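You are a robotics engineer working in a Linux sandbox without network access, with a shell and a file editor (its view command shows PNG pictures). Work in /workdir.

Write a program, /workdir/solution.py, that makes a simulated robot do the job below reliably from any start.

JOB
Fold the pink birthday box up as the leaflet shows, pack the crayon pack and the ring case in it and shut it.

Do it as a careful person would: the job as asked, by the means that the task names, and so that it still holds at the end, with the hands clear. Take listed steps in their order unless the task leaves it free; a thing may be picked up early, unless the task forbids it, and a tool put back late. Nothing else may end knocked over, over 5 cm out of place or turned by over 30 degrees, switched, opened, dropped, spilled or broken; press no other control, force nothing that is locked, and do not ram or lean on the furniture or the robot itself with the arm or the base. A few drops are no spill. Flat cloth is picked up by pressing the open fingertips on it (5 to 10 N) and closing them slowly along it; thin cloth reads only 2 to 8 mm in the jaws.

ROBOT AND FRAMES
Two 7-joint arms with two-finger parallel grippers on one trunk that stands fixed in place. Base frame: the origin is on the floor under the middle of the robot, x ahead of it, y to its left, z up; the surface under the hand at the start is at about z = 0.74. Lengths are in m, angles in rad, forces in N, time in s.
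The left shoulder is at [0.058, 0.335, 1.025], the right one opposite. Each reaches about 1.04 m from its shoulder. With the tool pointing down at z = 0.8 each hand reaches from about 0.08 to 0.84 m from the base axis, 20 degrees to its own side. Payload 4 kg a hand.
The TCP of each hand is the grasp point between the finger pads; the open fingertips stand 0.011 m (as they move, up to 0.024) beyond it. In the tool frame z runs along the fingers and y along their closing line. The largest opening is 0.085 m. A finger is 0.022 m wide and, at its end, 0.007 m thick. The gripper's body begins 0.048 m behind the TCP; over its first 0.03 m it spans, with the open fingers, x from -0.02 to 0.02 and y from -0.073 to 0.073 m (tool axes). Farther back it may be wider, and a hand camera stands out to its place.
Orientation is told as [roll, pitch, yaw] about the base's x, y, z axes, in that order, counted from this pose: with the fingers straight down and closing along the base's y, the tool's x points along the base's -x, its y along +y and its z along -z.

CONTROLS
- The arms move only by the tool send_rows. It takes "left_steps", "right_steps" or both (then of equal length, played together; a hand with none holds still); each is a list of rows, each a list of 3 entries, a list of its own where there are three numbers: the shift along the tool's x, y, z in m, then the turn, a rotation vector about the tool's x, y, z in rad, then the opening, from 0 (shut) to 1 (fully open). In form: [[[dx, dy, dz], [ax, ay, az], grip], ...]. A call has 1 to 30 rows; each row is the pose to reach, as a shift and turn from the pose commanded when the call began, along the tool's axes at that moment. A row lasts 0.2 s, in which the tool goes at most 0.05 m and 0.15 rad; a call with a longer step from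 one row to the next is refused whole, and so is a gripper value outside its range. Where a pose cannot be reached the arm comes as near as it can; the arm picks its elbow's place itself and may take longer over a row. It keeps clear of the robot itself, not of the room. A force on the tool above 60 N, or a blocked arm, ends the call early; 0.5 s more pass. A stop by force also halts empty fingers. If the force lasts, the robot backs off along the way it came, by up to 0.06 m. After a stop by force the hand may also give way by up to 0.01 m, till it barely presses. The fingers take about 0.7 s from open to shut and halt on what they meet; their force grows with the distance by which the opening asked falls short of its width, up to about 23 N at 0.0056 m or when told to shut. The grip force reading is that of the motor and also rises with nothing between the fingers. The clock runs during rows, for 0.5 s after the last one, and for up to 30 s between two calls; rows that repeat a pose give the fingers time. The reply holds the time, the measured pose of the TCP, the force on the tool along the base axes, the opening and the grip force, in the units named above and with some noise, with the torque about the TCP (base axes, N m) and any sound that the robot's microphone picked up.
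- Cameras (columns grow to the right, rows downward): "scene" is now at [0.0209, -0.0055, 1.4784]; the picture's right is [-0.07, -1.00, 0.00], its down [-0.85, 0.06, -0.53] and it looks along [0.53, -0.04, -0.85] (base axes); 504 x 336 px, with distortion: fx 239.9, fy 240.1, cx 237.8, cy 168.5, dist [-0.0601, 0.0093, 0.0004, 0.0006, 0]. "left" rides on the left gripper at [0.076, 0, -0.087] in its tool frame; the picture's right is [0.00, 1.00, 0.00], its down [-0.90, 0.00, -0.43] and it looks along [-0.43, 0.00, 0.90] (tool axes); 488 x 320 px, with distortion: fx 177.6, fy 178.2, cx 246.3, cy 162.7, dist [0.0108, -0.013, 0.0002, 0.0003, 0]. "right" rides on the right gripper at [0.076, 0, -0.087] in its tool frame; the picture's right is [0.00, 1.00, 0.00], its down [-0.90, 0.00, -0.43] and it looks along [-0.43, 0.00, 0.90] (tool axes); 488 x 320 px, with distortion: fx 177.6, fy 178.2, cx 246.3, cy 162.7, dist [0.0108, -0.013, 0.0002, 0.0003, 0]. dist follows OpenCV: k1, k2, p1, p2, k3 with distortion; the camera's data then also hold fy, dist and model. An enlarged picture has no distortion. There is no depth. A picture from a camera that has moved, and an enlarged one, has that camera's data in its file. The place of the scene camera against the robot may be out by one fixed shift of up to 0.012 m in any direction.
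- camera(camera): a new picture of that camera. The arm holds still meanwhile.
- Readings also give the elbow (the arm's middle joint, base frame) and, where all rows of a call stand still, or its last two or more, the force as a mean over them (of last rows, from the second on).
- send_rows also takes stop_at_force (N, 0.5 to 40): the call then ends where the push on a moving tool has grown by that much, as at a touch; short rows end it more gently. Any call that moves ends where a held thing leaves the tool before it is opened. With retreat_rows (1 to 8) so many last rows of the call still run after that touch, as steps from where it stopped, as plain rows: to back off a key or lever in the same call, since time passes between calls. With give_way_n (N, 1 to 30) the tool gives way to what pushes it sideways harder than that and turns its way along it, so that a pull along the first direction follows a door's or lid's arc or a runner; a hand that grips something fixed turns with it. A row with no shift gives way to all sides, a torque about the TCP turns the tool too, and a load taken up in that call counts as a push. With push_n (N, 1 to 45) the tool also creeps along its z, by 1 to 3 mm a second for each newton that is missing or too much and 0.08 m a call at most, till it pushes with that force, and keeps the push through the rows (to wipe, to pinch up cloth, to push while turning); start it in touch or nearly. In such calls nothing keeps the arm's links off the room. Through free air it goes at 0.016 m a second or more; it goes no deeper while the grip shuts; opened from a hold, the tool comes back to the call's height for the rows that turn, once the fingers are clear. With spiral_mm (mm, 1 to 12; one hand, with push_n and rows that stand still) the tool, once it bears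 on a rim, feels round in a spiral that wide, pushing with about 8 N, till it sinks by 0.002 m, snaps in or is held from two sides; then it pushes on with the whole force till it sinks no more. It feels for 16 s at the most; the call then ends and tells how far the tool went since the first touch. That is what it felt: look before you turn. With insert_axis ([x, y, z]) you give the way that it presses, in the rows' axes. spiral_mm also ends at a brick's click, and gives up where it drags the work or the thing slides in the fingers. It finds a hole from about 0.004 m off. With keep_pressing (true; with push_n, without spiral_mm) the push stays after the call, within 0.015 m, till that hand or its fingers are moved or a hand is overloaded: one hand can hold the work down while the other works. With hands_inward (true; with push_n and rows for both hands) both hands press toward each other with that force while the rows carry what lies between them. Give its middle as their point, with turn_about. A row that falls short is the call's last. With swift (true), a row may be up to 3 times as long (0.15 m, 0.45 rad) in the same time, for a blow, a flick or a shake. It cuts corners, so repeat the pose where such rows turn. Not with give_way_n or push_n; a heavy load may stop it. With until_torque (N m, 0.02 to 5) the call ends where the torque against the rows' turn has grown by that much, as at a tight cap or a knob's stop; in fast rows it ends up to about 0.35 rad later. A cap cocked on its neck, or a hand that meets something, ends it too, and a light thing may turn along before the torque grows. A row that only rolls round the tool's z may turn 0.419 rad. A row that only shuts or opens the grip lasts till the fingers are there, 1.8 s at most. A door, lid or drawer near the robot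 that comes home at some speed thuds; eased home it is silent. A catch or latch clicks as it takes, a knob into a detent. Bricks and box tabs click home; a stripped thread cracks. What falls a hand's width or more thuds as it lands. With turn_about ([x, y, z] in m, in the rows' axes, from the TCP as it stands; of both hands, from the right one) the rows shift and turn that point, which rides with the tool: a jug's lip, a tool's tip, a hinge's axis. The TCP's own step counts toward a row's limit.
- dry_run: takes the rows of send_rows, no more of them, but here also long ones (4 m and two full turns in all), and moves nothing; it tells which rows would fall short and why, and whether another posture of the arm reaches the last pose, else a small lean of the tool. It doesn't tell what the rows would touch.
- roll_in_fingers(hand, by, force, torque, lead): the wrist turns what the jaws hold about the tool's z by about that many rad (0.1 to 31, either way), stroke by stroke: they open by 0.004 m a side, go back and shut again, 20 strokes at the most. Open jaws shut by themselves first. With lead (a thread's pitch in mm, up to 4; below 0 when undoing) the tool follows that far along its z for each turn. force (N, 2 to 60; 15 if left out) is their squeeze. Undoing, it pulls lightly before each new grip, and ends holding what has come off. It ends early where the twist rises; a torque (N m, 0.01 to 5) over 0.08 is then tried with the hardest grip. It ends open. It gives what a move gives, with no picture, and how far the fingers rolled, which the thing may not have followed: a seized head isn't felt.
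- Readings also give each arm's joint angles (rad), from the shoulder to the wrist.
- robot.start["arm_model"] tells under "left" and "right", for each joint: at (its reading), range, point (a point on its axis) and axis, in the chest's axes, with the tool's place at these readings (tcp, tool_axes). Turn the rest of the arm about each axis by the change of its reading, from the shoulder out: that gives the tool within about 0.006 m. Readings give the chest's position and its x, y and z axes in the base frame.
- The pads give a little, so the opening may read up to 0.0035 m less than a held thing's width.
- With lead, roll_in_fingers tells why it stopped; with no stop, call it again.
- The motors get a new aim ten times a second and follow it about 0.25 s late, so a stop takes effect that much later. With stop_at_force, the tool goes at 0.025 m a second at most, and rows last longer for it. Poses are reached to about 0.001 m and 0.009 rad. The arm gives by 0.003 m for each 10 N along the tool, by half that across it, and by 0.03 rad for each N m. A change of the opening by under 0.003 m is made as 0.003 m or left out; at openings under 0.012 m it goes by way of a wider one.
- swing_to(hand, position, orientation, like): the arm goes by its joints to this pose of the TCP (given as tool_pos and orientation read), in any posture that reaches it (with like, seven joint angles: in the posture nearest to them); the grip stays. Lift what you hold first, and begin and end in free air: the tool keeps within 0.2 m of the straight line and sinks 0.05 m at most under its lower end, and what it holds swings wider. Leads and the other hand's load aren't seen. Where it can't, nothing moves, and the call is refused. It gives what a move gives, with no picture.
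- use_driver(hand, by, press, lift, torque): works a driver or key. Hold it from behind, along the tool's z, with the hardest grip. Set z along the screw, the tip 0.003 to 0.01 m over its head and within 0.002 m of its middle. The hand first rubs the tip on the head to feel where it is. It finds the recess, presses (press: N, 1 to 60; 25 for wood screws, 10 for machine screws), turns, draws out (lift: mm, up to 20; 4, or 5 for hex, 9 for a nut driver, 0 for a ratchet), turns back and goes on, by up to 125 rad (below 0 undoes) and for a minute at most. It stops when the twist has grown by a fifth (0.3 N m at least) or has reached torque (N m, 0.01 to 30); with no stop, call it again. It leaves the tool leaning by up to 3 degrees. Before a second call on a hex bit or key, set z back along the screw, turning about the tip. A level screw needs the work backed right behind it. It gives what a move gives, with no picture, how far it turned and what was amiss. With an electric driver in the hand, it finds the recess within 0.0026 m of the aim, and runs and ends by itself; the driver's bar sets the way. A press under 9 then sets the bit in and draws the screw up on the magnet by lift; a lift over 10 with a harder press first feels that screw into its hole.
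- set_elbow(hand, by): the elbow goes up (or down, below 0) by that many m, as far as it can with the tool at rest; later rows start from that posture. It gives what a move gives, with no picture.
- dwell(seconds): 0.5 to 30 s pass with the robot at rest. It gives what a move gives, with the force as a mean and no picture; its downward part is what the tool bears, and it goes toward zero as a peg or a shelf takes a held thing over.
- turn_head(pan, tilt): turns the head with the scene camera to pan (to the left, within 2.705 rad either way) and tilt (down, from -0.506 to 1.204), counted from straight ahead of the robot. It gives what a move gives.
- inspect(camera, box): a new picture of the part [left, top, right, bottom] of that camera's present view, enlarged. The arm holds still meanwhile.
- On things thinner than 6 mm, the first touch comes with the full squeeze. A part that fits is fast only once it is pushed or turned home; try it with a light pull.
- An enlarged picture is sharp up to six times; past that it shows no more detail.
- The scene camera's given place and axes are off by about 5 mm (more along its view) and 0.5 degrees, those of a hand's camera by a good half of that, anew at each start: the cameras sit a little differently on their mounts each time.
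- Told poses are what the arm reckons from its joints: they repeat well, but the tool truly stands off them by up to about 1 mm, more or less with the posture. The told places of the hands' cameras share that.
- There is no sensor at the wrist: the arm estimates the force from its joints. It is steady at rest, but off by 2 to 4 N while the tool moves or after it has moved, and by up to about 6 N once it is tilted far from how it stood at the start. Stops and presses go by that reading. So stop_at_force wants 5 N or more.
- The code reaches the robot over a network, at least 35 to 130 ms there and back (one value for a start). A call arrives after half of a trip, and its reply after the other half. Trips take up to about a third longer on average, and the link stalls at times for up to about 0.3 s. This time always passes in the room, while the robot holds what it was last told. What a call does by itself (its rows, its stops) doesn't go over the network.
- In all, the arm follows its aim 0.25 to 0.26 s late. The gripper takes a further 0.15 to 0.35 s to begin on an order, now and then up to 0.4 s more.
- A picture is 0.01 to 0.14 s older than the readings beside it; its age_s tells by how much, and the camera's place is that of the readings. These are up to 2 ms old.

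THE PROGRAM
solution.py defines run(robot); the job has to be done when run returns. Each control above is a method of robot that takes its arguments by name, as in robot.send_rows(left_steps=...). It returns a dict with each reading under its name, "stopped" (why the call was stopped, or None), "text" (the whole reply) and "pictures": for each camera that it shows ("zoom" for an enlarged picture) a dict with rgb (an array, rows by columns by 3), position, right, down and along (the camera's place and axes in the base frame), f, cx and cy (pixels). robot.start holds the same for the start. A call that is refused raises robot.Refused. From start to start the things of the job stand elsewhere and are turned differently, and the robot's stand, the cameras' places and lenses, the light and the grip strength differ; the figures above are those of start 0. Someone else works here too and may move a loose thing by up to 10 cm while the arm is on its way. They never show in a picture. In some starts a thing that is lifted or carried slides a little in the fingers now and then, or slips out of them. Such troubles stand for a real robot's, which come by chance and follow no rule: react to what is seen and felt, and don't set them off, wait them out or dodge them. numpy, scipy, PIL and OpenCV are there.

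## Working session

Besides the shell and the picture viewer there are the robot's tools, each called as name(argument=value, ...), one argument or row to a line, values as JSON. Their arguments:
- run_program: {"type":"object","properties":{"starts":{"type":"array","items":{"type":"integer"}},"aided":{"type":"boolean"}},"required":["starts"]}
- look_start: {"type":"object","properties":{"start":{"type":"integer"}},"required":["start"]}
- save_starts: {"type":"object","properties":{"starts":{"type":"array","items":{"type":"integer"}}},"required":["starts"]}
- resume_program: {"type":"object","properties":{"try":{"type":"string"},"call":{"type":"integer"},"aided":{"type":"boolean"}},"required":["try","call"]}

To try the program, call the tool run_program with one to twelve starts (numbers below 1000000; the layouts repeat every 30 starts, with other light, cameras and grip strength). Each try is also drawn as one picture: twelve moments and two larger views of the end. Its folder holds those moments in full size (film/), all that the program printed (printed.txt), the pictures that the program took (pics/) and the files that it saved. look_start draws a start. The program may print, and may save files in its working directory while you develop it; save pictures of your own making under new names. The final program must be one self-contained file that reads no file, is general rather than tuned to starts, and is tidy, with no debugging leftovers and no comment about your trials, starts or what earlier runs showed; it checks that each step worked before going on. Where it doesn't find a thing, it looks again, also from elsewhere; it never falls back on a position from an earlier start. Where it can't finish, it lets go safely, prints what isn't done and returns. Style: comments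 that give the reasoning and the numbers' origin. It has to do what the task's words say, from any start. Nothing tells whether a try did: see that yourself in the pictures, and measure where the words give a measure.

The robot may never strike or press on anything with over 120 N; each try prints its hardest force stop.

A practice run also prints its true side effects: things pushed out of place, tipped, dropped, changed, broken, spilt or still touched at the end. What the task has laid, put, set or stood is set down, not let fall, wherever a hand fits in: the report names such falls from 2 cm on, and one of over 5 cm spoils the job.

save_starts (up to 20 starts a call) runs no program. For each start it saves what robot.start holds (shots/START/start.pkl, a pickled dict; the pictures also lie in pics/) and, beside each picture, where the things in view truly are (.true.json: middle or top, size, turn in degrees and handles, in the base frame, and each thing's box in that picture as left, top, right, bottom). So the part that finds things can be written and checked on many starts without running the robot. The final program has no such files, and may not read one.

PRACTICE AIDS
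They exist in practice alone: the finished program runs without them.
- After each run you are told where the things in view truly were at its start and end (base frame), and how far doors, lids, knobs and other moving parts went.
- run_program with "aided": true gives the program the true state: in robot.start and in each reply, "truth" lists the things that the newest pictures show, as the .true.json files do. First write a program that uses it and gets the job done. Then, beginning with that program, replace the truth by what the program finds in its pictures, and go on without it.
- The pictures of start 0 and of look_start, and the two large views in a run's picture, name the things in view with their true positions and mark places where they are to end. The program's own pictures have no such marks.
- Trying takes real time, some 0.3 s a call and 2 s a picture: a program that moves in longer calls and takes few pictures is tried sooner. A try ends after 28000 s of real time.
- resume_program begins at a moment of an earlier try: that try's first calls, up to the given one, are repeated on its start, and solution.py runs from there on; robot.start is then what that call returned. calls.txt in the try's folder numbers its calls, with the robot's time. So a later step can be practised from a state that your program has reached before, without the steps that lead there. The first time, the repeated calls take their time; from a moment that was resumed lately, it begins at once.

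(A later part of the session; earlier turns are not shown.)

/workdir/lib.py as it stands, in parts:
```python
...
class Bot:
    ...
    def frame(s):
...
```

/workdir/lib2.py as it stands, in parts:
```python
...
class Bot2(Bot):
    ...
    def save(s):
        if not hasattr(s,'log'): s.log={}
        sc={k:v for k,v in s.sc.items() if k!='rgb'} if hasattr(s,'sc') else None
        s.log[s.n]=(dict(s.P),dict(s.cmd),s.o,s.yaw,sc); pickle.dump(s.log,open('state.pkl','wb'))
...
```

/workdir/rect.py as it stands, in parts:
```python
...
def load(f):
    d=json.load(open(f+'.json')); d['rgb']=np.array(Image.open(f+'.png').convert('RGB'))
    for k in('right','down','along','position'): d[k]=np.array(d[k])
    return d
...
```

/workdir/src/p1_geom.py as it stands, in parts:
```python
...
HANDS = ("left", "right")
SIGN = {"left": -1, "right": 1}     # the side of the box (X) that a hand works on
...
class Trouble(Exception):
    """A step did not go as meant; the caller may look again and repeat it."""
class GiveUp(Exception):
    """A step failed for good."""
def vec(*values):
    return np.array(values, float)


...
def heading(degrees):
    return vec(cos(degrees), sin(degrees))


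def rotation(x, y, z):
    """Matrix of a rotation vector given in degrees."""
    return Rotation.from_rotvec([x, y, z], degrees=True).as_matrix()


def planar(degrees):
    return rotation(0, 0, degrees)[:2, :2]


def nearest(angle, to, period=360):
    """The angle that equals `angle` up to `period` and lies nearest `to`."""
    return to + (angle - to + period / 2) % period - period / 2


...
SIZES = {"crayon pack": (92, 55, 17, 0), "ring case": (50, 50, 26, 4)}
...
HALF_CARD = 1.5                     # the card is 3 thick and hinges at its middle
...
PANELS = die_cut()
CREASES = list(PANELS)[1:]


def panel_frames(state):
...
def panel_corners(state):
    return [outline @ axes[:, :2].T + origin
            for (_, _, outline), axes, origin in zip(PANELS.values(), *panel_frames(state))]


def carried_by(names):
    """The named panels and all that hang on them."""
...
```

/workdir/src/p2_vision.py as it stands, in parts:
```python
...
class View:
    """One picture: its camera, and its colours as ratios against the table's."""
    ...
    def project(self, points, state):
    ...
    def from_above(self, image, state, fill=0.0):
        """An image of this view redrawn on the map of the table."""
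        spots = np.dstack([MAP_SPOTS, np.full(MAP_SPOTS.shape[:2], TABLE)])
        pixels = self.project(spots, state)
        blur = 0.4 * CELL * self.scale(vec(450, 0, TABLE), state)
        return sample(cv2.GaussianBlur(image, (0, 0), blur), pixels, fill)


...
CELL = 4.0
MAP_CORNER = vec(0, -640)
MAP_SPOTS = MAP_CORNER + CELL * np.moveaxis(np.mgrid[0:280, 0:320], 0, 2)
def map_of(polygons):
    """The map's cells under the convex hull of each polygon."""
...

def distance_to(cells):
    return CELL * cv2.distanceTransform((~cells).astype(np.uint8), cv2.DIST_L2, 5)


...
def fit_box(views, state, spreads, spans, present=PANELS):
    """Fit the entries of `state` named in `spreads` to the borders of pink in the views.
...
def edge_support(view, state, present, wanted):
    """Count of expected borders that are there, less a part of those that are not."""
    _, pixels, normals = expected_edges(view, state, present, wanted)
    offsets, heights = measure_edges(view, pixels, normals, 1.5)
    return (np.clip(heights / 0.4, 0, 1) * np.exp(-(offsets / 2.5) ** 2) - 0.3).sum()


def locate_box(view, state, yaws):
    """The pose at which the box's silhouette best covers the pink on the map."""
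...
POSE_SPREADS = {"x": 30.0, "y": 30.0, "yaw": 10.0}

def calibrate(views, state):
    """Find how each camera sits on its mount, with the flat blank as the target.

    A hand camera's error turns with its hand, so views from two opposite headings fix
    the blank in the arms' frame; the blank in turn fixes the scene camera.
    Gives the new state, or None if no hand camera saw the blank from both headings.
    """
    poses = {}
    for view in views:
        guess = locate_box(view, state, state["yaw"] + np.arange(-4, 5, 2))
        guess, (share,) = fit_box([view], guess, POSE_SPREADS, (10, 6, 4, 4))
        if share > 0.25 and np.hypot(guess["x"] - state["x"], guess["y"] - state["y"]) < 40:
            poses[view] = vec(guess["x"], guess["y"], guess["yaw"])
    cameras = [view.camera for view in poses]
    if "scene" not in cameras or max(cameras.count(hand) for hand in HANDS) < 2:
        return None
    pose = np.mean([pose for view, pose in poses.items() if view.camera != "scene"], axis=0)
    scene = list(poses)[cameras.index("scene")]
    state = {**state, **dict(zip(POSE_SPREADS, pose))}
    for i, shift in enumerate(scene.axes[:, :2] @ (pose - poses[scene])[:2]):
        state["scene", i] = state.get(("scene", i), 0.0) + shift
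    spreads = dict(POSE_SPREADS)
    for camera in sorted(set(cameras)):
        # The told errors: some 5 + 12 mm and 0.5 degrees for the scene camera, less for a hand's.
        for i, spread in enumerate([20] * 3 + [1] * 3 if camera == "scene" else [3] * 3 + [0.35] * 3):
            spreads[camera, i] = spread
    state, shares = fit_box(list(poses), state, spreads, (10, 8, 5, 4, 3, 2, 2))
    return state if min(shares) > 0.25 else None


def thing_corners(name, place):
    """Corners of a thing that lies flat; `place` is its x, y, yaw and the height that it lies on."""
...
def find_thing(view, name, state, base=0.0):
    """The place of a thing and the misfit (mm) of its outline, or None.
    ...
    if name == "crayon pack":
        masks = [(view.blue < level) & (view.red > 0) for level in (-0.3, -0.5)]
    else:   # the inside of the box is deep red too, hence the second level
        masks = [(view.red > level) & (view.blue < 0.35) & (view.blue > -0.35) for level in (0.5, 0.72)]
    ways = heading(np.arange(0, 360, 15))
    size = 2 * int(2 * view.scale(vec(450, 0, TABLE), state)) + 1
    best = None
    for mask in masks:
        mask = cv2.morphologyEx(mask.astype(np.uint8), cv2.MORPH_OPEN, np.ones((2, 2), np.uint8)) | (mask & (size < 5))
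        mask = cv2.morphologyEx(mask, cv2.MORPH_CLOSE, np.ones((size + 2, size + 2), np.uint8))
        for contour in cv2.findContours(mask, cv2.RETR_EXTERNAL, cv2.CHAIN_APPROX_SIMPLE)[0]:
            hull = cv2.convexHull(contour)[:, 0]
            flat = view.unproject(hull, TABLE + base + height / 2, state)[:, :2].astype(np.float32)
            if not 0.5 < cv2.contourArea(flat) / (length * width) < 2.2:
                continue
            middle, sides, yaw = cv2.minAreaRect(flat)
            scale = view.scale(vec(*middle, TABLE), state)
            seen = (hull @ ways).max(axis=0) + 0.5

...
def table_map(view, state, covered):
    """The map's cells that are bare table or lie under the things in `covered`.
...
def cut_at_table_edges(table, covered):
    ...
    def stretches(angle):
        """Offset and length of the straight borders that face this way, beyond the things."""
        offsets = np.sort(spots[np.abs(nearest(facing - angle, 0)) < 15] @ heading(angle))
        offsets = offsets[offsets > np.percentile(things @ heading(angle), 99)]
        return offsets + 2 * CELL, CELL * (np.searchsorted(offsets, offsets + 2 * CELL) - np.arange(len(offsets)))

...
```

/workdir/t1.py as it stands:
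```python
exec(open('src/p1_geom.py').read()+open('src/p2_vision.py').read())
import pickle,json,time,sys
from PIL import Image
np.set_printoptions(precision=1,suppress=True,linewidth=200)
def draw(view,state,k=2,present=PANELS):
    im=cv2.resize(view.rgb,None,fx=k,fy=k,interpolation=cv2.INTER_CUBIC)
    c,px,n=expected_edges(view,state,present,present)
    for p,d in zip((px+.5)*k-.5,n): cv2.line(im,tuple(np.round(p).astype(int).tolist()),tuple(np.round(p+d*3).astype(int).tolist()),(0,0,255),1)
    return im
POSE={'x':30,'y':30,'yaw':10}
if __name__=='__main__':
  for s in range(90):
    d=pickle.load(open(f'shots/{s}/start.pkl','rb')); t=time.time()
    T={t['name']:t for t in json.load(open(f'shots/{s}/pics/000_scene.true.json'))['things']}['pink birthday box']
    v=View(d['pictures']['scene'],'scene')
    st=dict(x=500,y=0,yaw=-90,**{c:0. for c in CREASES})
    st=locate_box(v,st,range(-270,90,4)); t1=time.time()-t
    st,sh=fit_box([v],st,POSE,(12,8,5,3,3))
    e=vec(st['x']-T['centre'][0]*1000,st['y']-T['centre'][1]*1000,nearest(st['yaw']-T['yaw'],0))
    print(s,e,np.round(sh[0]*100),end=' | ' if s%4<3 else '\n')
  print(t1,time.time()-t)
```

View /workdir/v/m.png

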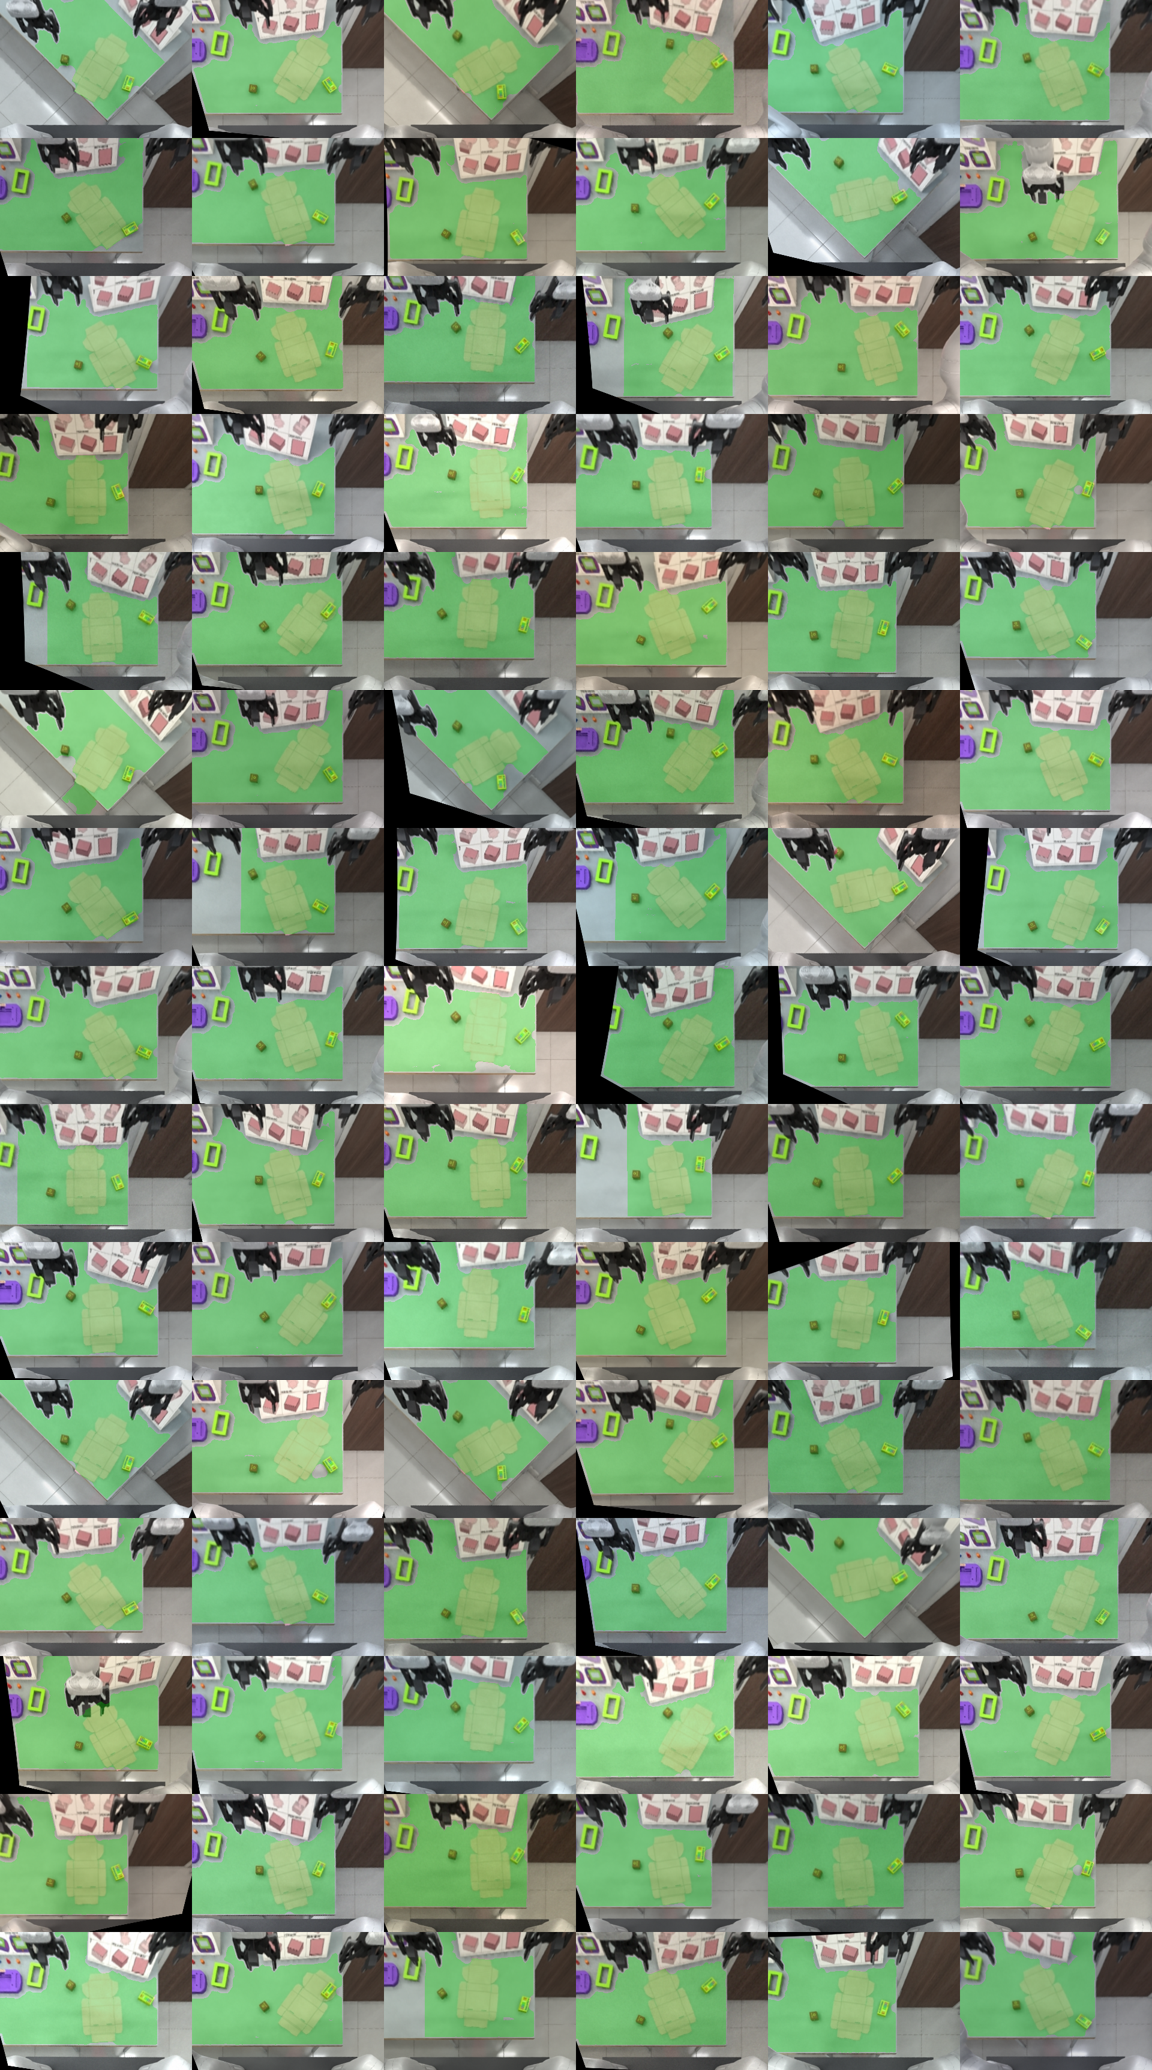

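```bash
cd /workdir; sed -i 's/np.percentile(things @ heading(angle), 99)/np.percentile(things @ heading(angle), 95)/' src/p2_vision.py
python - <<'E'
s=open('/workdir/src/p2_vision.py').read()
s=s.replace('''        mask = cv2.morphologyEx(mask.astype(np.uint8), cv2.MORPH_OPEN, np.ones((2, 2), np.uint8)) | (mask & (size < 5))
        mask = cv2.morphologyEx(mask, cv2.MORPH_CLOSE, np.ones((size + 2, size + 2), np.uint8))
''','''        mask = cv2.medianBlur(mask.astype(np.uint8), size)
        mask = cv2.morphologyEx(mask, cv2.MORPH_CLOSE, np.ones((size + 2, size + 2), np.uint8))
''')
open('/workdir/src/p2_vision.py','w').write(s)
E
cat > src/p3_arms.py <<'E'
# ------------------------------------------------------------------------ arms

# A pose is seven numbers: the middle of the fingertips (x, y, height over the table), the
# hand's yaw, how far its wrist leans toward x and toward y, and the opening. A frame is
# an x, y and yaw on the table. At yaw 180 the hand's camera is on the side of +x.
YAW, LEAN, OPENING = 3, slice(4, 6), 6
BASE = vec(0, 0, 0)
FULL = 85.0                         # largest opening
DOWN = np.diag([-1.0, 1.0, -1.0])   # the tool's axes at orientation zero
CLEAR = 110.0                       # fingertips at this height pass over the open box
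ARM_POSTURE = [-0.43, 0.66, -0.95, 1.64, 0.62, 1.1, -0.8]   # elbow up, last joint mid-range


def finger_length(opening):
    """How far the fingertips stand beyond the TCP: 11 when open, 24 when shut, on an arc."""
    return np.sqrt(57.5 ** 2 - (opening / 2 - 5.6) ** 2) - 33


def tool_axes(pose):
    return rotation(-pose[5], pose[4], 0) @ rotation(0, 0, pose[YAW]) @ DOWN


def tool_point(pose):
    return pose[:3] + (0, 0, TABLE) - tool_axes(pose)[:, 2] * finger_length(pose[OPENING])


def in_base(pose, frame):
    turn = planar(frame[2])
    return vec(*(frame[:2] + turn @ pose[:2]), pose[2], pose[YAW] + frame[2], *(turn @ pose[LEAN]), pose[OPENING])


def shifted(pose, x=0.0, y=0.0, z=0.0):
    return pose + (x, y, z, 0, 0, 0, 0)


def at_height(pose, z):
    return shifted(pose, z=z - pose[2])


def opened(pose, opening):
    return vec(*pose[:OPENING], opening)


def rest_pose(hand):
    """Beside the work and out of the scene camera's way."""
    return vec(400, -SIGN[hand] * 370, 150, 180, 0, 0, 0)


def within_reach(hand, pose):
    """The wrist is 310 behind the TCP; the elbow lets it be 265 to 715 from the shoulder.

    The last joint's range gives the range of yaws. Both are taken with a margin.
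    """
    wrist = tool_point(pose) - 310 * tool_axes(pose)[:, 2]
    span = np.linalg.norm(wrist - (58, -SIGN[hand] * 335, 1025))
    return 295 < span < 690 and 20 < pose[YAW] < 270


def rows_between(start, poses, step, turn):
    """Poses along the path, at most `step` mm and `turn` degrees apart."""
    rows = []
    for pose in poses:
        change = pose - start
        way = max(np.linalg.norm(change[:3]), 1.05 * np.linalg.norm(tool_point(pose) - tool_point(start)))
        count = int(np.ceil(max(1, way / step, np.linalg.norm(change[3:6]) / turn, abs(change[OPENING]) / 20)))
        rows += [start + change * (i + 1) / count for i in range(count)]
        start = pose
    return rows


class Arms:
    """Moves the hands along paths of poses and keeps the pose last commanded."""

    def __init__(self, robot):
        self.robot = robot
        self.reading = robot.start
        self.clicks = 0
        self.pose = {hand: vec(0, 0, 0, 0, 0, 0, min(self.width(hand), FULL)) for hand in HANDS}
        self.pose = {hand: self.measured(hand) for hand in HANDS}

    def call(self, control, **arguments):
        try:
            reply = getattr(self.robot, control)(**arguments)
        except self.robot.Refused as refusal:
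            raise Trouble(f"{control} was refused: {refusal}") from None
        self.reading = {**self.reading, **reply}
        self.clicks += str(reply.get("heard")).count("click")
        return reply

    def width(self, hand):
        return 1000 * self.reading[f"{hand}_width"]

    def push(self, hand):
        """The force with which the hand presses down."""
        return self.reading[f"{hand}_contact_force"][2]

    def measured(self, hand):
        """The pose as read, with the opening as commanded."""
        last = self.pose[hand]
        axes = Rotation.from_euler("xyz", self.reading[f"{hand}_orientation"]).as_matrix() @ DOWN
        tips = 1000 * np.array(self.reading[f"{hand}_tool_pos"]) + axes[:, 2] * finger_length(last[OPENING])
        lean = -np.degrees(axes[:2, 2] / np.sinc(np.arccos(min(-axes[2, 2], 1)) / np.pi))
        turned = rotation(lean[1], -lean[0], 0) @ axes @ DOWN
        yaw = nearest(np.degrees(np.arctan2(turned[1, 0], turned[0, 0])), last[YAW])
        return vec(*tips - (0, 0, TABLE), yaw, *lean, last[OPENING])

    def swing_to_rest(self, hand):
        pose = opened(rest_pose(hand), self.pose[hand][OPENING])
        self.call("swing_to", hand=hand, position=(tool_point(pose) / 1000).tolist(), like=ARM_POSTURE,
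                  orientation=Rotation.from_matrix(tool_axes(pose) @ DOWN).as_euler("xyz").tolist())
        self.pose[hand] = pose

    def steps(self, hand, rows):
        point, axes = tool_point(self.pose[hand]), tool_axes(self.pose[hand])
        return [[(axes.T @ (tool_point(row) - point) / 1000).tolist(),
                 Rotation.from_matrix(axes.T @ tool_axes(row)).as_rotvec().tolist(),
                 float(np.clip(row[OPENING] / FULL, 0, 1))] for row in rows]

    def move(self, paths, frame=BASE, step=35.0, turn=7.5, carrying=False):
        """Play the hands' paths together; a row of at most `step` mm lasts 0.2 s."""
        rows = {hand: rows_between(self.pose[hand], [in_base(pose, frame) for pose in path], step, turn)
                for hand, path in paths.items()}
        for _ in range(20):
            count = max(map(len, rows.values()))
            if not count:
                return
            rows = {hand: path + path[-1:] * (count - len(path)) for hand, path in rows.items()}
            reply = self.call("send_rows", **{f"{hand}_steps": self.steps(hand, path[:30])
                                              for hand, path in rows.items()})
            short = any("approached" in key for key in reply)
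            if not reply["stopped"] and not short:
                self.pose.update({hand: path[:30][-1] for hand, path in rows.items()})
                rows = {hand: path[30:] for hand, path in rows.items()}
                continue
            # After a stop or a row that fell short, both hands go on from where they stand.
            rows = {hand: rows.get(hand, [self.pose[hand]] * count) for hand in HANDS}
            self.pose = {hand: self.measured(hand) for hand in HANDS}
            if short or carrying or "held thing" not in reply["stopped"]:
                raise Trouble(reply["stopped"] or "a pose was out of reach")
            # Card that slides off a finger reads as a lost load, and is no reason to end a fold.
            done = int(re.search(r"row (\d+)", reply["stopped"]).group(1)) - 1
            lead = {}
            for hand, path in rows.items():
                self.pose[hand][OPENING] = path[done][OPENING]
                self.pose[hand] = self.measured(hand)
                lead[hand] = rows_between(self.pose[hand], [path[done]], 8, turn)
            count = max(map(len, lead.values()))
            rows = {hand: lead[hand] + lead[hand][-1:] * (count - len(lead[hand])) + path[done + 1:]
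                    for hand, path in rows.items()}
        raise Trouble("the arms were stopped again and again")

    def withdraw(self):
        """Let go, rise straight up and go to rest."""
        holding = {hand: [opened(pose, min(self.width(hand) + 20, FULL))] * 4
                   for hand, pose in self.pose.items() if self.width(hand) > pose[OPENING] + 2}
        if holding:
            self.move(holding)
        self.move({hand: [at_height(pose, max(pose[2], CLEAR))] for hand, pose in self.pose.items()})
        self.move({hand: [rest_pose(hand)] for hand in HANDS}, step=45)
E
python t2.py 0 30 | tail -3; grep -h "held thing" runs/*/printed.txt | sort | uniq -c | sort -rn | head -3; grep -h "approached" runs/*/printed.txt | head -3 | cut -c1-400
```

```text
[[2.1 1.6 0.2 1.2 1.2 1.1 1.2 2.  1.6 3.1 1.6]
 [3.8 2.9 0.4 4.3 3.4 2.8 1.4 4.3 3.2 7.1 1.8]
 [6.  4.7 0.6 6.8 6.4 3.9 1.7 5.2 5.  8.3 2.2]] 1.4384644031524658
      1 STOP 8 stopped in row 4 (right hand): the held thing left the tool; the commanded pose is now the
      1 STOP 72 stopped in row 2 (right hand): the held thing left the tool; the commanded pose is now the
      1 STOP 7 stopped in row 3 (right hand): the held thing left the tool; the commanded pose is now the
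left hand out of reach, approached as far as the arm can: row 3 (row 3: joint 6 at its end (1 is at the shoulder); short by 0.01 m and 0.0 rad)
dict_keys(['stopped', 'text', 't', 'left_tool_pos', 'left_orientation', 'left_contact_force', 'left_torque', 'left_width', 'left_gripper_force', 'left_joint angles', 'left_elbow', 'left hand out of reach, approached as far as the arm can', 'right_tool_pos', 'right_orientation', 'right_contact_force', 'right_torque', 'right_width', 'right_gripper_force', 'right_joint angles', 'right_elbow', "left j
  ! 114 left hand out of reach, approached as far as the arm can row 9 (row 9: joint 4 at its end (1 is at the shoulder); short by 0.022 m and 0.0 rad)
```

```bash
cd /workdir; cat > src/p4_eyes.py <<'E'
# ------------------------------------------------------------------------ eyes

HEAD_TILT = 1.03        # rad; centres the scene camera on the near half of the table


class Eyes:
    """Keeps the state of the box and of the cameras' mounts up to date from pictures."""

    def __init__(self, arms):
        self.arms = arms
        self.state = {"x": 500.0, "y": 0.0, "yaw": -90.0, **dict.fromkeys(CREASES, 0.0)}
        self.tints = {}
        self.scene = None

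    @property
    def frame(self):
        return vec(self.state["x"], self.state["y"], self.state["yaw"])

    def look(self, camera="scene"):
        picture = self.arms.call("camera", camera=camera)["pictures"][camera]
        view = View(picture, camera, self.tints.get(camera))
        self.tints[camera] = view.tint
        if camera == "scene":
            self.scene = view
        return view

    def close_up(self, points):
        """An enlarged view of these points and what lies round them."""
        pixels = self.scene.project(points, self.state)
        middle = (pixels.min(axis=0) + pixels.max(axis=0)) / 2
        half = np.maximum(np.ptp(pixels, axis=0) / 2 + 8, 30)
        box = np.clip([middle - half, middle + half], 0, self.scene.pink.shape[::-1])
        picture = self.arms.call("inspect", camera="scene", box=box.ravel().tolist())["pictures"]["zoom"]
        return View(picture, "scene", self.scene.tint)

    def survey(self, x, y, turn=0):
        """Views from both hands, held high to either side of a spot."""
        x, y = np.clip(x, 350, 560), np.clip(y, -100, 100)
        self.arms.move({hand: [vec(x, y - SIGN[hand] * 170, 200, 160 + turn, 0, 0, FULL)] for hand in HANDS}, step=45)
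        return [self.look(hand) for hand in HANDS]

    def views(self):
        """The scene camera's view and, for as long as more are asked for, views from elsewhere."""
        yield self.look()
        for x in (380, 560):
            views = self.survey(x, 0, -90)
            self.arms.withdraw()
            yield from views
        for pan in (0.6, -0.6):
            self.arms.call("turn_head", pan=pan, tilt=HEAD_TILT)
            view = self.look()
            self.arms.call("turn_head", pan=0, tilt=HEAD_TILT)
            ahead = self.look()
            yield from (view, ahead)

    def find_box(self):
        for view in self.views():
            state = locate_box(view, self.state, range(-270, 90, 4))
            state, (share,) = fit_box([view], state, POSE_SPREADS, (12, 8, 5, 3, 3))
            if share > 0.3:
                self.state = state
                return
        raise GiveUp("the box is nowhere to be seen")

    def calibrate(self):
        """Find the flat blank, and with it the errors of the cameras' mounts."""
        for _ in range(3):
            self.find_box()
            before = self.frame
            views = self.survey(*before[:2], 90) + self.survey(*before[:2], -90)
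            self.arms.withdraw()
            self.find_box()
            if np.abs(self.frame - before).max() < 3:
                state = calibrate(views + [self.close_up(np.vstack(panel_corners(self.state)))], self.state)
                if state:
                    self.state = state
                    return
        raise GiveUp("the cameras do not agree on where the blank lies")

    def fit(self, creases):
        """The state in a new close-up, and how much of it shows; `creases` may stand at any angle."""
        view = self.close_up(np.vstack([corners for angle in (0, 90) for corners in
                                        panel_corners({**self.state, **dict.fromkeys(creases, angle)})]
                                       + panel_corners(self.state)))
        return fit_creases(view, self.state, creases)

    def measure(self, *creases):
        """Update the box's pose and these creases; seek the box anew if it is not where it was."""
        state, share = self.fit(creases)
        if share < 0.35:
            self.find_box()
            state, share = self.fit(creases)
        self.state = state

    def confirm(self):
        """With the hands over the box: it must still lie where it was."""
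        state, share = self.fit(())
        if share < 0.2 or np.hypot(state["x"] - self.state["x"], state["y"] - self.state["y"]) > 8:
            raise Trouble("the box is not where it was")
        self.state = state

    def spot(self, view, name):
        """The place of a thing in this view, or None."""
        found = find_thing(view, name, self.state)
        if found and map_of(panel_corners(self.state))[cell_at(found[0])]:
            found = find_thing(view, name, self.state, 2 * HALF_CARD)
        return found[0] if found and found[1] < 3.5 else None

    def find(self, name):
        for view in self.views():
            place = self.spot(view, name)
            if place is not None:
                return place
        raise GiveUp(f"the {name} is nowhere to be seen")

    def refind(self, name, place, hand):
        """With the hand over a thing: its exact place, which must be near the known one."""
        for look in (lambda: self.look(hand), lambda: self.close_up(thing_corners(name, place))):
            found = self.spot(look(), name)
            if found is not None and np.linalg.norm(found[:2] - place[:2]) < 25:
                return found
        raise Trouble(f"the {name} is not where it was")
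E
python - <<'E'
s=open('/workdir/src/p2_vision.py').read()
s=s.replace('''def distance_to(cells):''','''def cell_at(point):
    cell = np.round((np.asarray(point)[:2] - MAP_CORNER) / CELL).astype(int)
    return tuple(np.clip(cell, 0, np.array(MAP_SPOTS.shape[:2]) - 1))


def distance_to(cells):''')
s=s.replace('''def calibrate(views, state):''','''def fit_creases(view, state, creases):
    """Fit the box's pose by its other panels, try each of `creases` at every angle, then fit all.

    Gives the new state and the share of the expected borders that were found.
    """
    moved = carried_by(creases)
    present = [name for name in PANELS if name not in moved]
    state, _ = fit_box([view], state, POSE_SPREADS, (10, 6, 4), present)
    for name in PANELS:
        if name in moved:
            present.append(name)
        if name in creases:
            angles = np.arange(-36.0 if "ear" in name else 0.0, 130, 3)
            state[name] = max(angles, key=lambda angle: edge_support(view, {**state, name: angle}, present, [name]))
    standing = [name for name in CREASES if name in creases or abs(state[name]) > 10]
    state, (share,) = fit_box([view], state, {**POSE_SPREADS, **dict.fromkeys(standing, 3.0)}, (4, 3, 2))
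    return state, share


def calibrate(views, state):''')
open('/workdir/src/p2_vision.py','w').write(s)
E
cat > src/p5_plan.py <<'E'
# -------------------------------------------------------------------- planning

# The box is worked on with its lid pointing 28 degrees to the robot's right. There both
# hands reach every panel, and the right hand gets behind the raised lid.
WORK_YAW = -118.0
WORK_SPOTS = [(x, y) for x in (400, 420, 440) for y in (10, -15, 35, 60)]


def posed(state, frame):
    return {**state, **dict(zip(POSE_SPREADS, frame))}


def room_needed(state, goal):
    """The cells that the box sweeps on its way to `goal`, and that folding takes there."""
    start = vec(state["x"], state["y"], state["yaw"])
    flat = {**state, **dict.fromkeys(CREASES, 0.0)}
    way = [posed(state, start + (goal - start) * t) for t in np.linspace(0, 1, 12)]
    return map_of([np.vstack(panel_corners(each)) for each in way + [posed(flat, goal)]])


def is_in_the_way(name, place, room):
    """A finger that goes under a panel's edge comes down 20 outside it."""
    return distance_to(room)[map_of([thing_corners(name, place)])].min(initial=np.inf) < 22


def grip_pose(name, place, yaw, lean):
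    """The pads hold the lower part of the thing; a lean about their axis keeps them flat on it."""
    return vec(*place[:2], place[3] + SIZES[name][2] / 3, yaw % 360, *lean * heading(yaw), FULL - 3)


def grips(name, place, table):
    """Hands, yaws and leans that take a thing across its width, the plainest first."""
    length, width, _, _ = SIZES[name]
    off_table = distance_to(table)
    found = []
    for hand in HANDS:
        for yaw in place[2] + np.arange(0, 360, 90 if length == width else 180):
            for lean in (0, 12, -12, 24, -24):
                pose = grip_pose(name, place, yaw, lean)
                if within_reach(hand, pose):
                    # The camera stands out 100 from the fingers; what is not table may be in its way.
                    risk = off_table[cell_at(place[:2] - 100 * heading(yaw))]
                    cost = 3 * abs(lean) + risk + 0.1 * abs(pose[YAW] - 160) + 0.1 * SIGN[hand] * place[1]
                    found.append((cost, hand, pose[YAW], lean))
    return [grip for _, *grip in sorted(found)]


def parking(name, place, taken, table):
    """A grip and the nearest free place on the table that it reaches, or None."""
    radius = np.hypot(*SIZES[name][:2]) / 2
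    inset = distance_to(~table)
    free = (distance_to(taken) > radius + 30) & (inset > 40)
    costs = np.linalg.norm(MAP_SPOTS - place[:2], axis=2) + 4 * np.maximum(80 - inset, 0)
    spots = MAP_SPOTS[free][np.argsort(costs[free])][::5]
    for hand, yaw, lean in grips(name, place, table):
        for spot in spots[:600]:
            goal = vec(*spot, place[2], 0)
            if within_reach(hand, grip_pose(name, goal, yaw, lean)) and within_reach(hand, grip_pose(name, goal, yaw, 0)):
                return (hand, yaw, lean), goal
    return None


def cells_taken(room, places, but):
    return room | map_of([thing_corners(name, place) for name, place in places.items() if name != but])


def choose_workplace(state, places, table):
    """The pose for the box that has most table under it and needs fewest things moved."""
    off_table = distance_to(table) > 8
    costs = {}
    for spot in WORK_SPOTS:
        goal = vec(*spot, WORK_YAW)
        corners = dict(zip(PANELS, panel_corners(posed(state, goal))))
        # Stiff creases carry the front panels over the table's edge; the rest is pressed on.
        cost = np.linalg.norm(goal[:2] - WORK_SPOTS[0]) + sum(
            (map_of([corners[name]]) & off_table).sum() * (0.03 if "front" in name or name in ROLL else 2)
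            for name in PANELS)
        room = room_needed(state, goal)
        for name, place in places.items():
            if is_in_the_way(name, place, room):
                cost += 20 if parking(name, place, cells_taken(room, places, name), table) else 1000
        costs[spot] = cost
    return vec(*min(costs, key=costs.get), WORK_YAW)
E
python - <<'E'
s=open('/workdir/src/p1_geom.py').read()
s=s.replace('''CREASES = list(PANELS)[1:]
''','''CREASES = list(PANELS)[1:]
ROLL = ("wall top", "inner wall")
''')
open('/workdir/src/p1_geom.py','w').write(s)
E
cat > t3.py <<'E'
exec(''.join(open(f'src/{p}.py').read() for p in ('p1_geom','p2_vision','p3_arms','p5_plan')))
import pickle,json,time,sys
from PIL import Image
np.set_printoptions(precision=0,suppress=True,linewidth=200)
ims=[]
for s in range(int(sys.argv[1]),int(sys.argv[1])+30):
    d=pickle.load(open(f'shots/{s}/start.pkl','rb'))
    V=[View(d['pictures'][c],c) for c in ('scene','left','right')]; v=V[0]
    st=dict(x=500,y=0,yaw=-90,**{c:0. for c in CREASES})
    st=locate_box(v,st,range(-270,90,4)); st,sh=fit_box([v],st,POSE_SPREADS,(12,8,5,3,3))
    st=calibrate(V+[View(d['pictures'][c],c) for c in ('left','right')],st) or st
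    places={n:find_thing(v,n,st)[0] for n in SIZES}
    table=table_map(v,st,map_of(panel_corners(st)+[thing_corners(n,p) for n,p in places.items()]))
    t=time.time(); goal=choose_workplace(st,places,table); room=room_needed(st,goal); t=time.time()-t
    im=v.from_above(v.rgb.astype(np.float32),st); im[~table]*=.6; im[room]=im[room]*.8+vec(0,0,50)
    m=map_of(panel_corners(posed(st,goal))); im[m]=im[m]*.6+vec(0,0,100)
    out=[]
    for n in places:
        if is_in_the_way(n,places[n],room):
            r=parking(n,places[n],cells_taken(room,places,n),table)
            out.append((n[0],r and (r[0][0],int(r[0][1]),r[0][2],r[1][:2].tolist())))
            if r: places[n]=r[1]; im[map_of([thing_corners(n,r[1])])]=(0,200,0)
    print(s,goal[:2],out,'%.1f'%t)
    ims.append(im[::-1,::-1].astype(np.uint8)[50:250,30:290])
Image.fromarray(np.vstack([np.hstack(ims[i:i+6]) for i in range(0,30,6)])).save('v/m.png')
E
python t3.py 0
```

```text
0 [440.  10.] [] 0.1
1 [400.  10.] [('c', ('right', 214, 0, [380.0, -260.0]))] 0.1
2 [420. -15.] [('c', ('right', 185, 0, [604.0, -360.0]))] 0.1
3 [400.  10.] [('c', ('right', 123, 0, [424.0, -332.0])), ('r', ('right', 70, -12, [516.0, 176.0]))] 0.5
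4 [400.  10.] [('c', ('right', 247, 0, [720.0, -184.0]))] 0.1
5 [400.  10.] [('c', ('right', 239, 0, [588.0, -272.0])), ('r', ('left', 187, 0, [608.0, 208.0]))] 0.1
6 [400.  10.] [('c', ('right', 119, 0, [684.0, -232.0])), ('r', ('left', 134, 0, [452.0, 212.0]))] 0.2
7 [420.  10.] [('c', ('right', 240, 0, [432.0, -240.0]))] 0.1
8 [400.  10.] [('r', ('left', 150, 0, [340.0, 240.0]))] 0.1
9 [400.  10.] [('c', ('right', 134, 0, [604.0, -268.0]))] 0.1
10 [400.  10.] [('c', ('left', 119, 24, [736.0, 244.0]))] 1.5
11 [400. -15.] [('r', ('left', 202, 0, [388.0, 212.0]))] 0.1
12 [400.  10.] [('c', ('right', 245, 0, [496.0, -332.0])), ('r', ('left', 161, 0, [448.0, 212.0]))] 0.1
13 [400.  10.] [('r', ('left', 137, 0, [468.0, 200.0]))] 0.1
14 [400.  10.] [] 0.1
15 [400.  10.] [('c', ('right', 123, 0, [392.0, -324.0])), ('r', ('left', 135, 0, [580.0, 140.0]))] 0.1
16 [400.  10.] [('c', ('right', 219, 0, [640.0, -276.0])), ('r', ('left', 172, 0, [412.0, 228.0]))] 0.2
17 [400.  10.] [] 0.1
18 [400.  10.] [('c', ('right', 203, 0, [288.0, 268.0]))] 0.1
19 [400. -15.] [('c', ('right', 156, 0, [372.0, -248.0])), ('r', ('left', 172, 0, [480.0, 208.0]))] 0.2
20 [400.  10.] [('c', ('right', 144, 0, [716.0, -260.0]))] 0.1
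21 [400.  10.] [('c', ('right', 176, 0, [704.0, -216.0]))] 0.1
22 [400.  10.] [('c', ('right', 134, 0, [320.0, -196.0]))] 0.1
23 [400.  10.] [('c', ('right', 161, 0, [320.0, -196.0]))] 0.1
24 [400.  10.] [] 0.1
25 [400.  10.] [('c', ('right', 136, 0, [368.0, -284.0])), ('r', ('left', 131, 0, [508.0, 180.0]))] 0.2
26 [400.  10.] [] 0.1
27 [400.  10.] [('c', ('right', 128, 0, [636.0, -260.0])), ('r', ('left', 158, 0, [412.0, 228.0]))] 0.1
28 [400.  10.] [('c', ('right', 163, 0, [300.0, 284.0]))] 0.1
29 [400.  10.] [('c', ('right', 231, 0, [720.0, -200.0]))] 0.1
```

View /workdir/v/m.png

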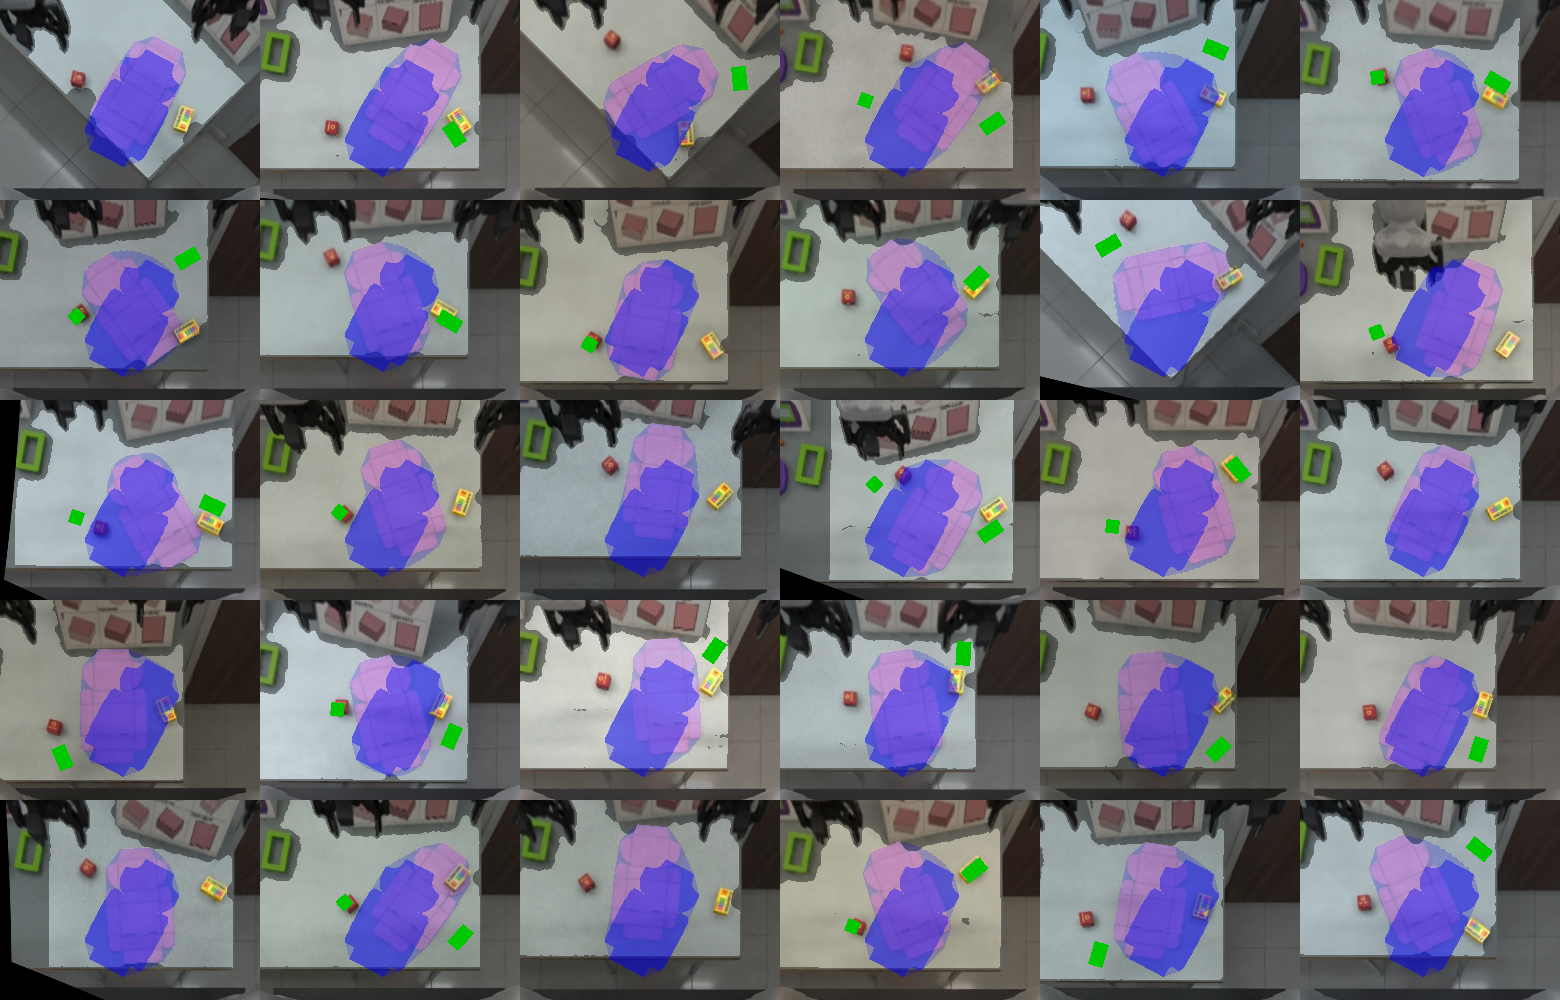

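```bash
cd /workdir; python - <<'E'
s=open('/workdir/src/p5_plan.py').read()
a=s.index('def room_needed'); b=s.index('def grip_pose')
s=s[:a]+'''def room_needed(state, goal):
    """The cells that the box sweeps on its way to `goal`, and that folding takes there."""
    start = vec(state["x"], state["y"], state["yaw"])
    way = [panel_corners(posed(state, start + (goal - start) * t)) for t in np.linspace(0, 1, 8)]
    swept = [np.vstack(pair) for one, following in zip(way, way[1:]) for pair in zip(one, following)]
    flat = panel_corners(posed(dict.fromkeys(CREASES, 0.0), goal))
    # A finger that goes under a panel's edge comes down outside it.
    fingers = np.array([(-148, 0), (148, 0), (-135, 193), (135, 193), (0, 298), (0, -188)])
    return map_of(swept + flat + [goal[:2] + fingers @ planar(goal[2]).T])


def is_in_the_way(name, place, room):
    return distance_to(room)[map_of([thing_corners(name, place)])].min(initial=np.inf) < 14


'''+s[b:]
s=s.replace("    return [grip for _, *grip in sorted(found)]","    return sorted(found)")
s=s.replace('"""Hands, yaws and leans that take a thing across its width, the plainest first."""','"""Cost, hand, yaw and lean of the grips that take a thing across its width, the plainest first."""')
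a=s.index('def parking'); b=s.index('def cells_taken')
s=s[:a]+'''def parking(name, place, taken, table):
    """Cost, grip and place for setting a thing aside: near by, well on the table and not far back."""
    radius = np.hypot(*SIZES[name][:2]) / 2
    inset = distance_to(~table)
    free = (distance_to(taken) > radius + 22) & (inset > 42)
    costs = (0.3 * np.linalg.norm(MAP_SPOTS - place[:2], axis=2) + 2 * np.maximum(75 - inset, 0)
             + np.maximum(MAP_SPOTS[..., 0] - 600, 0))
    order = np.argsort(costs[free])[:3000:5]
    options = [(np.inf, None, None)]
    for effort, hand, yaw, lean in grips(name, place, table):
        for cost, spot in zip(costs[free][order], MAP_SPOTS[free][order]):
            goal = vec(*spot, place[2], 0)
            if effort + cost > options[-1][0]:
                break
            if all(within_reach(hand, grip_pose(name, goal, yaw, each)) for each in (lean, 0)):
                options.append((effort + cost, (hand, yaw, lean), goal))
                break
    return options[-1]


'''+s[b:]
s=s.replace("cost += 20 if parking(name, place, cells_taken(room, places, name), table) else 1000","cost += 20 + min(parking(name, place, cells_taken(room, places, name), table)[0], 1000) / 2")
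open('/workdir/src/p5_plan.py','w').write(s)
s=open('/workdir/src/p3_arms.py').read()
s=s.replace('''    The last joint's range gives the range of yaws. Both are taken with a margin.
''','''    The last joint's range gives the range of yaws. Both are taken with a margin,
    and the hand keeps off the side where the other one rests.
''').replace("20 < pose[YAW] < 270","20 < pose[YAW] < 270 and SIGN[hand] * pose[1] < 170")
open('/workdir/src/p3_arms.py','w').write(s)
s=open('/workdir/t3.py').read()
s=s.replace("r=parking(n,places[n],cells_taken(room,places,n),table)","r=parking(n,places[n],cells_taken(room,places,n),table); r=r[1] and r[1:]")
open('/workdir/t3.py','w').write(s)
E
python t3.py 0
```

```text
0 [440.  10.] [] 0.1
1 [400.  10.] [] 0.1
2 [420. -15.] [('c', ('right', 185, 0, [560.0, -328.0]))] 0.1
3 [400. -15.] [('c', ('right', 123, 0, [448.0, -336.0]))] 0.5
4 [400.  10.] [('c', ('right', 247, 0, [320.0, -200.0]))] 0.6
5 [400.  10.] [('c', ('right', 239, 0, [576.0, -268.0]))] 0.1
6 [400.  10.] [('c', ('right', 119, 0, [472.0, -268.0]))] 0.4
7 [440.  35.] [] 0.1
8 [400.  10.] [('r', ('left', 150, 0, [340.0, 232.0]))] 0.1
9 [400.  10.] [] 0.1
10 [400.  35.] [('c', ('right', 119, 0, [584.0, -324.0]))] 0.8
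11 [400. -15.] [('r', ('left', 202, 0, [380.0, 204.0]))] 0.2
12 [400.  10.] [('c', ('right', 245, 0, [484.0, -328.0])), ('r', ('left', 161, 0, [424.0, 212.0]))] 0.2
13 [400.  10.] [('r', ('left', 137, 0, [456.0, 200.0]))] 0.1
14 [400.  10.] [] 0.1
15 [400.  10.] [('r', ('left', 135, 0, [584.0, 140.0]))] 0.2
16 [400.  10.] [('r', ('left', 172, 0, [416.0, 216.0]))] 0.2
17 [400.  10.] [] 0.1
18 [400.  10.] [('c', ('left', 203, 0, [260.0, -156.0]))] 0.4
19 [400.  60.] [('r', ('left', 172, 0, [508.0, 236.0]))] 0.2
20 [400.  10.] [('c', ('right', 144, 0, [660.0, -264.0]))] 0.2
21 [400.  10.] [('c', ('right', 176, 0, [320.0, -204.0]))] 0.3
22 [420.  60.] [] 0.2
23 [420.  35.] [] 0.2
24 [400.  10.] [] 0.1
25 [400.  10.] [('c', ('right', 136, 0, [388.0, -288.0])), ('r', ('left', 131, 0, [516.0, 180.0]))] 0.2
26 [400.  10.] [] 0.1
27 [400.  10.] [('r', ('left', 158, 0, [416.0, 216.0]))] 0.1
28 [420.  35.] [('c', ('right', 163, 0, [288.0, -140.0]))] 0.2
29 [420.  35.] [] 1.1
```

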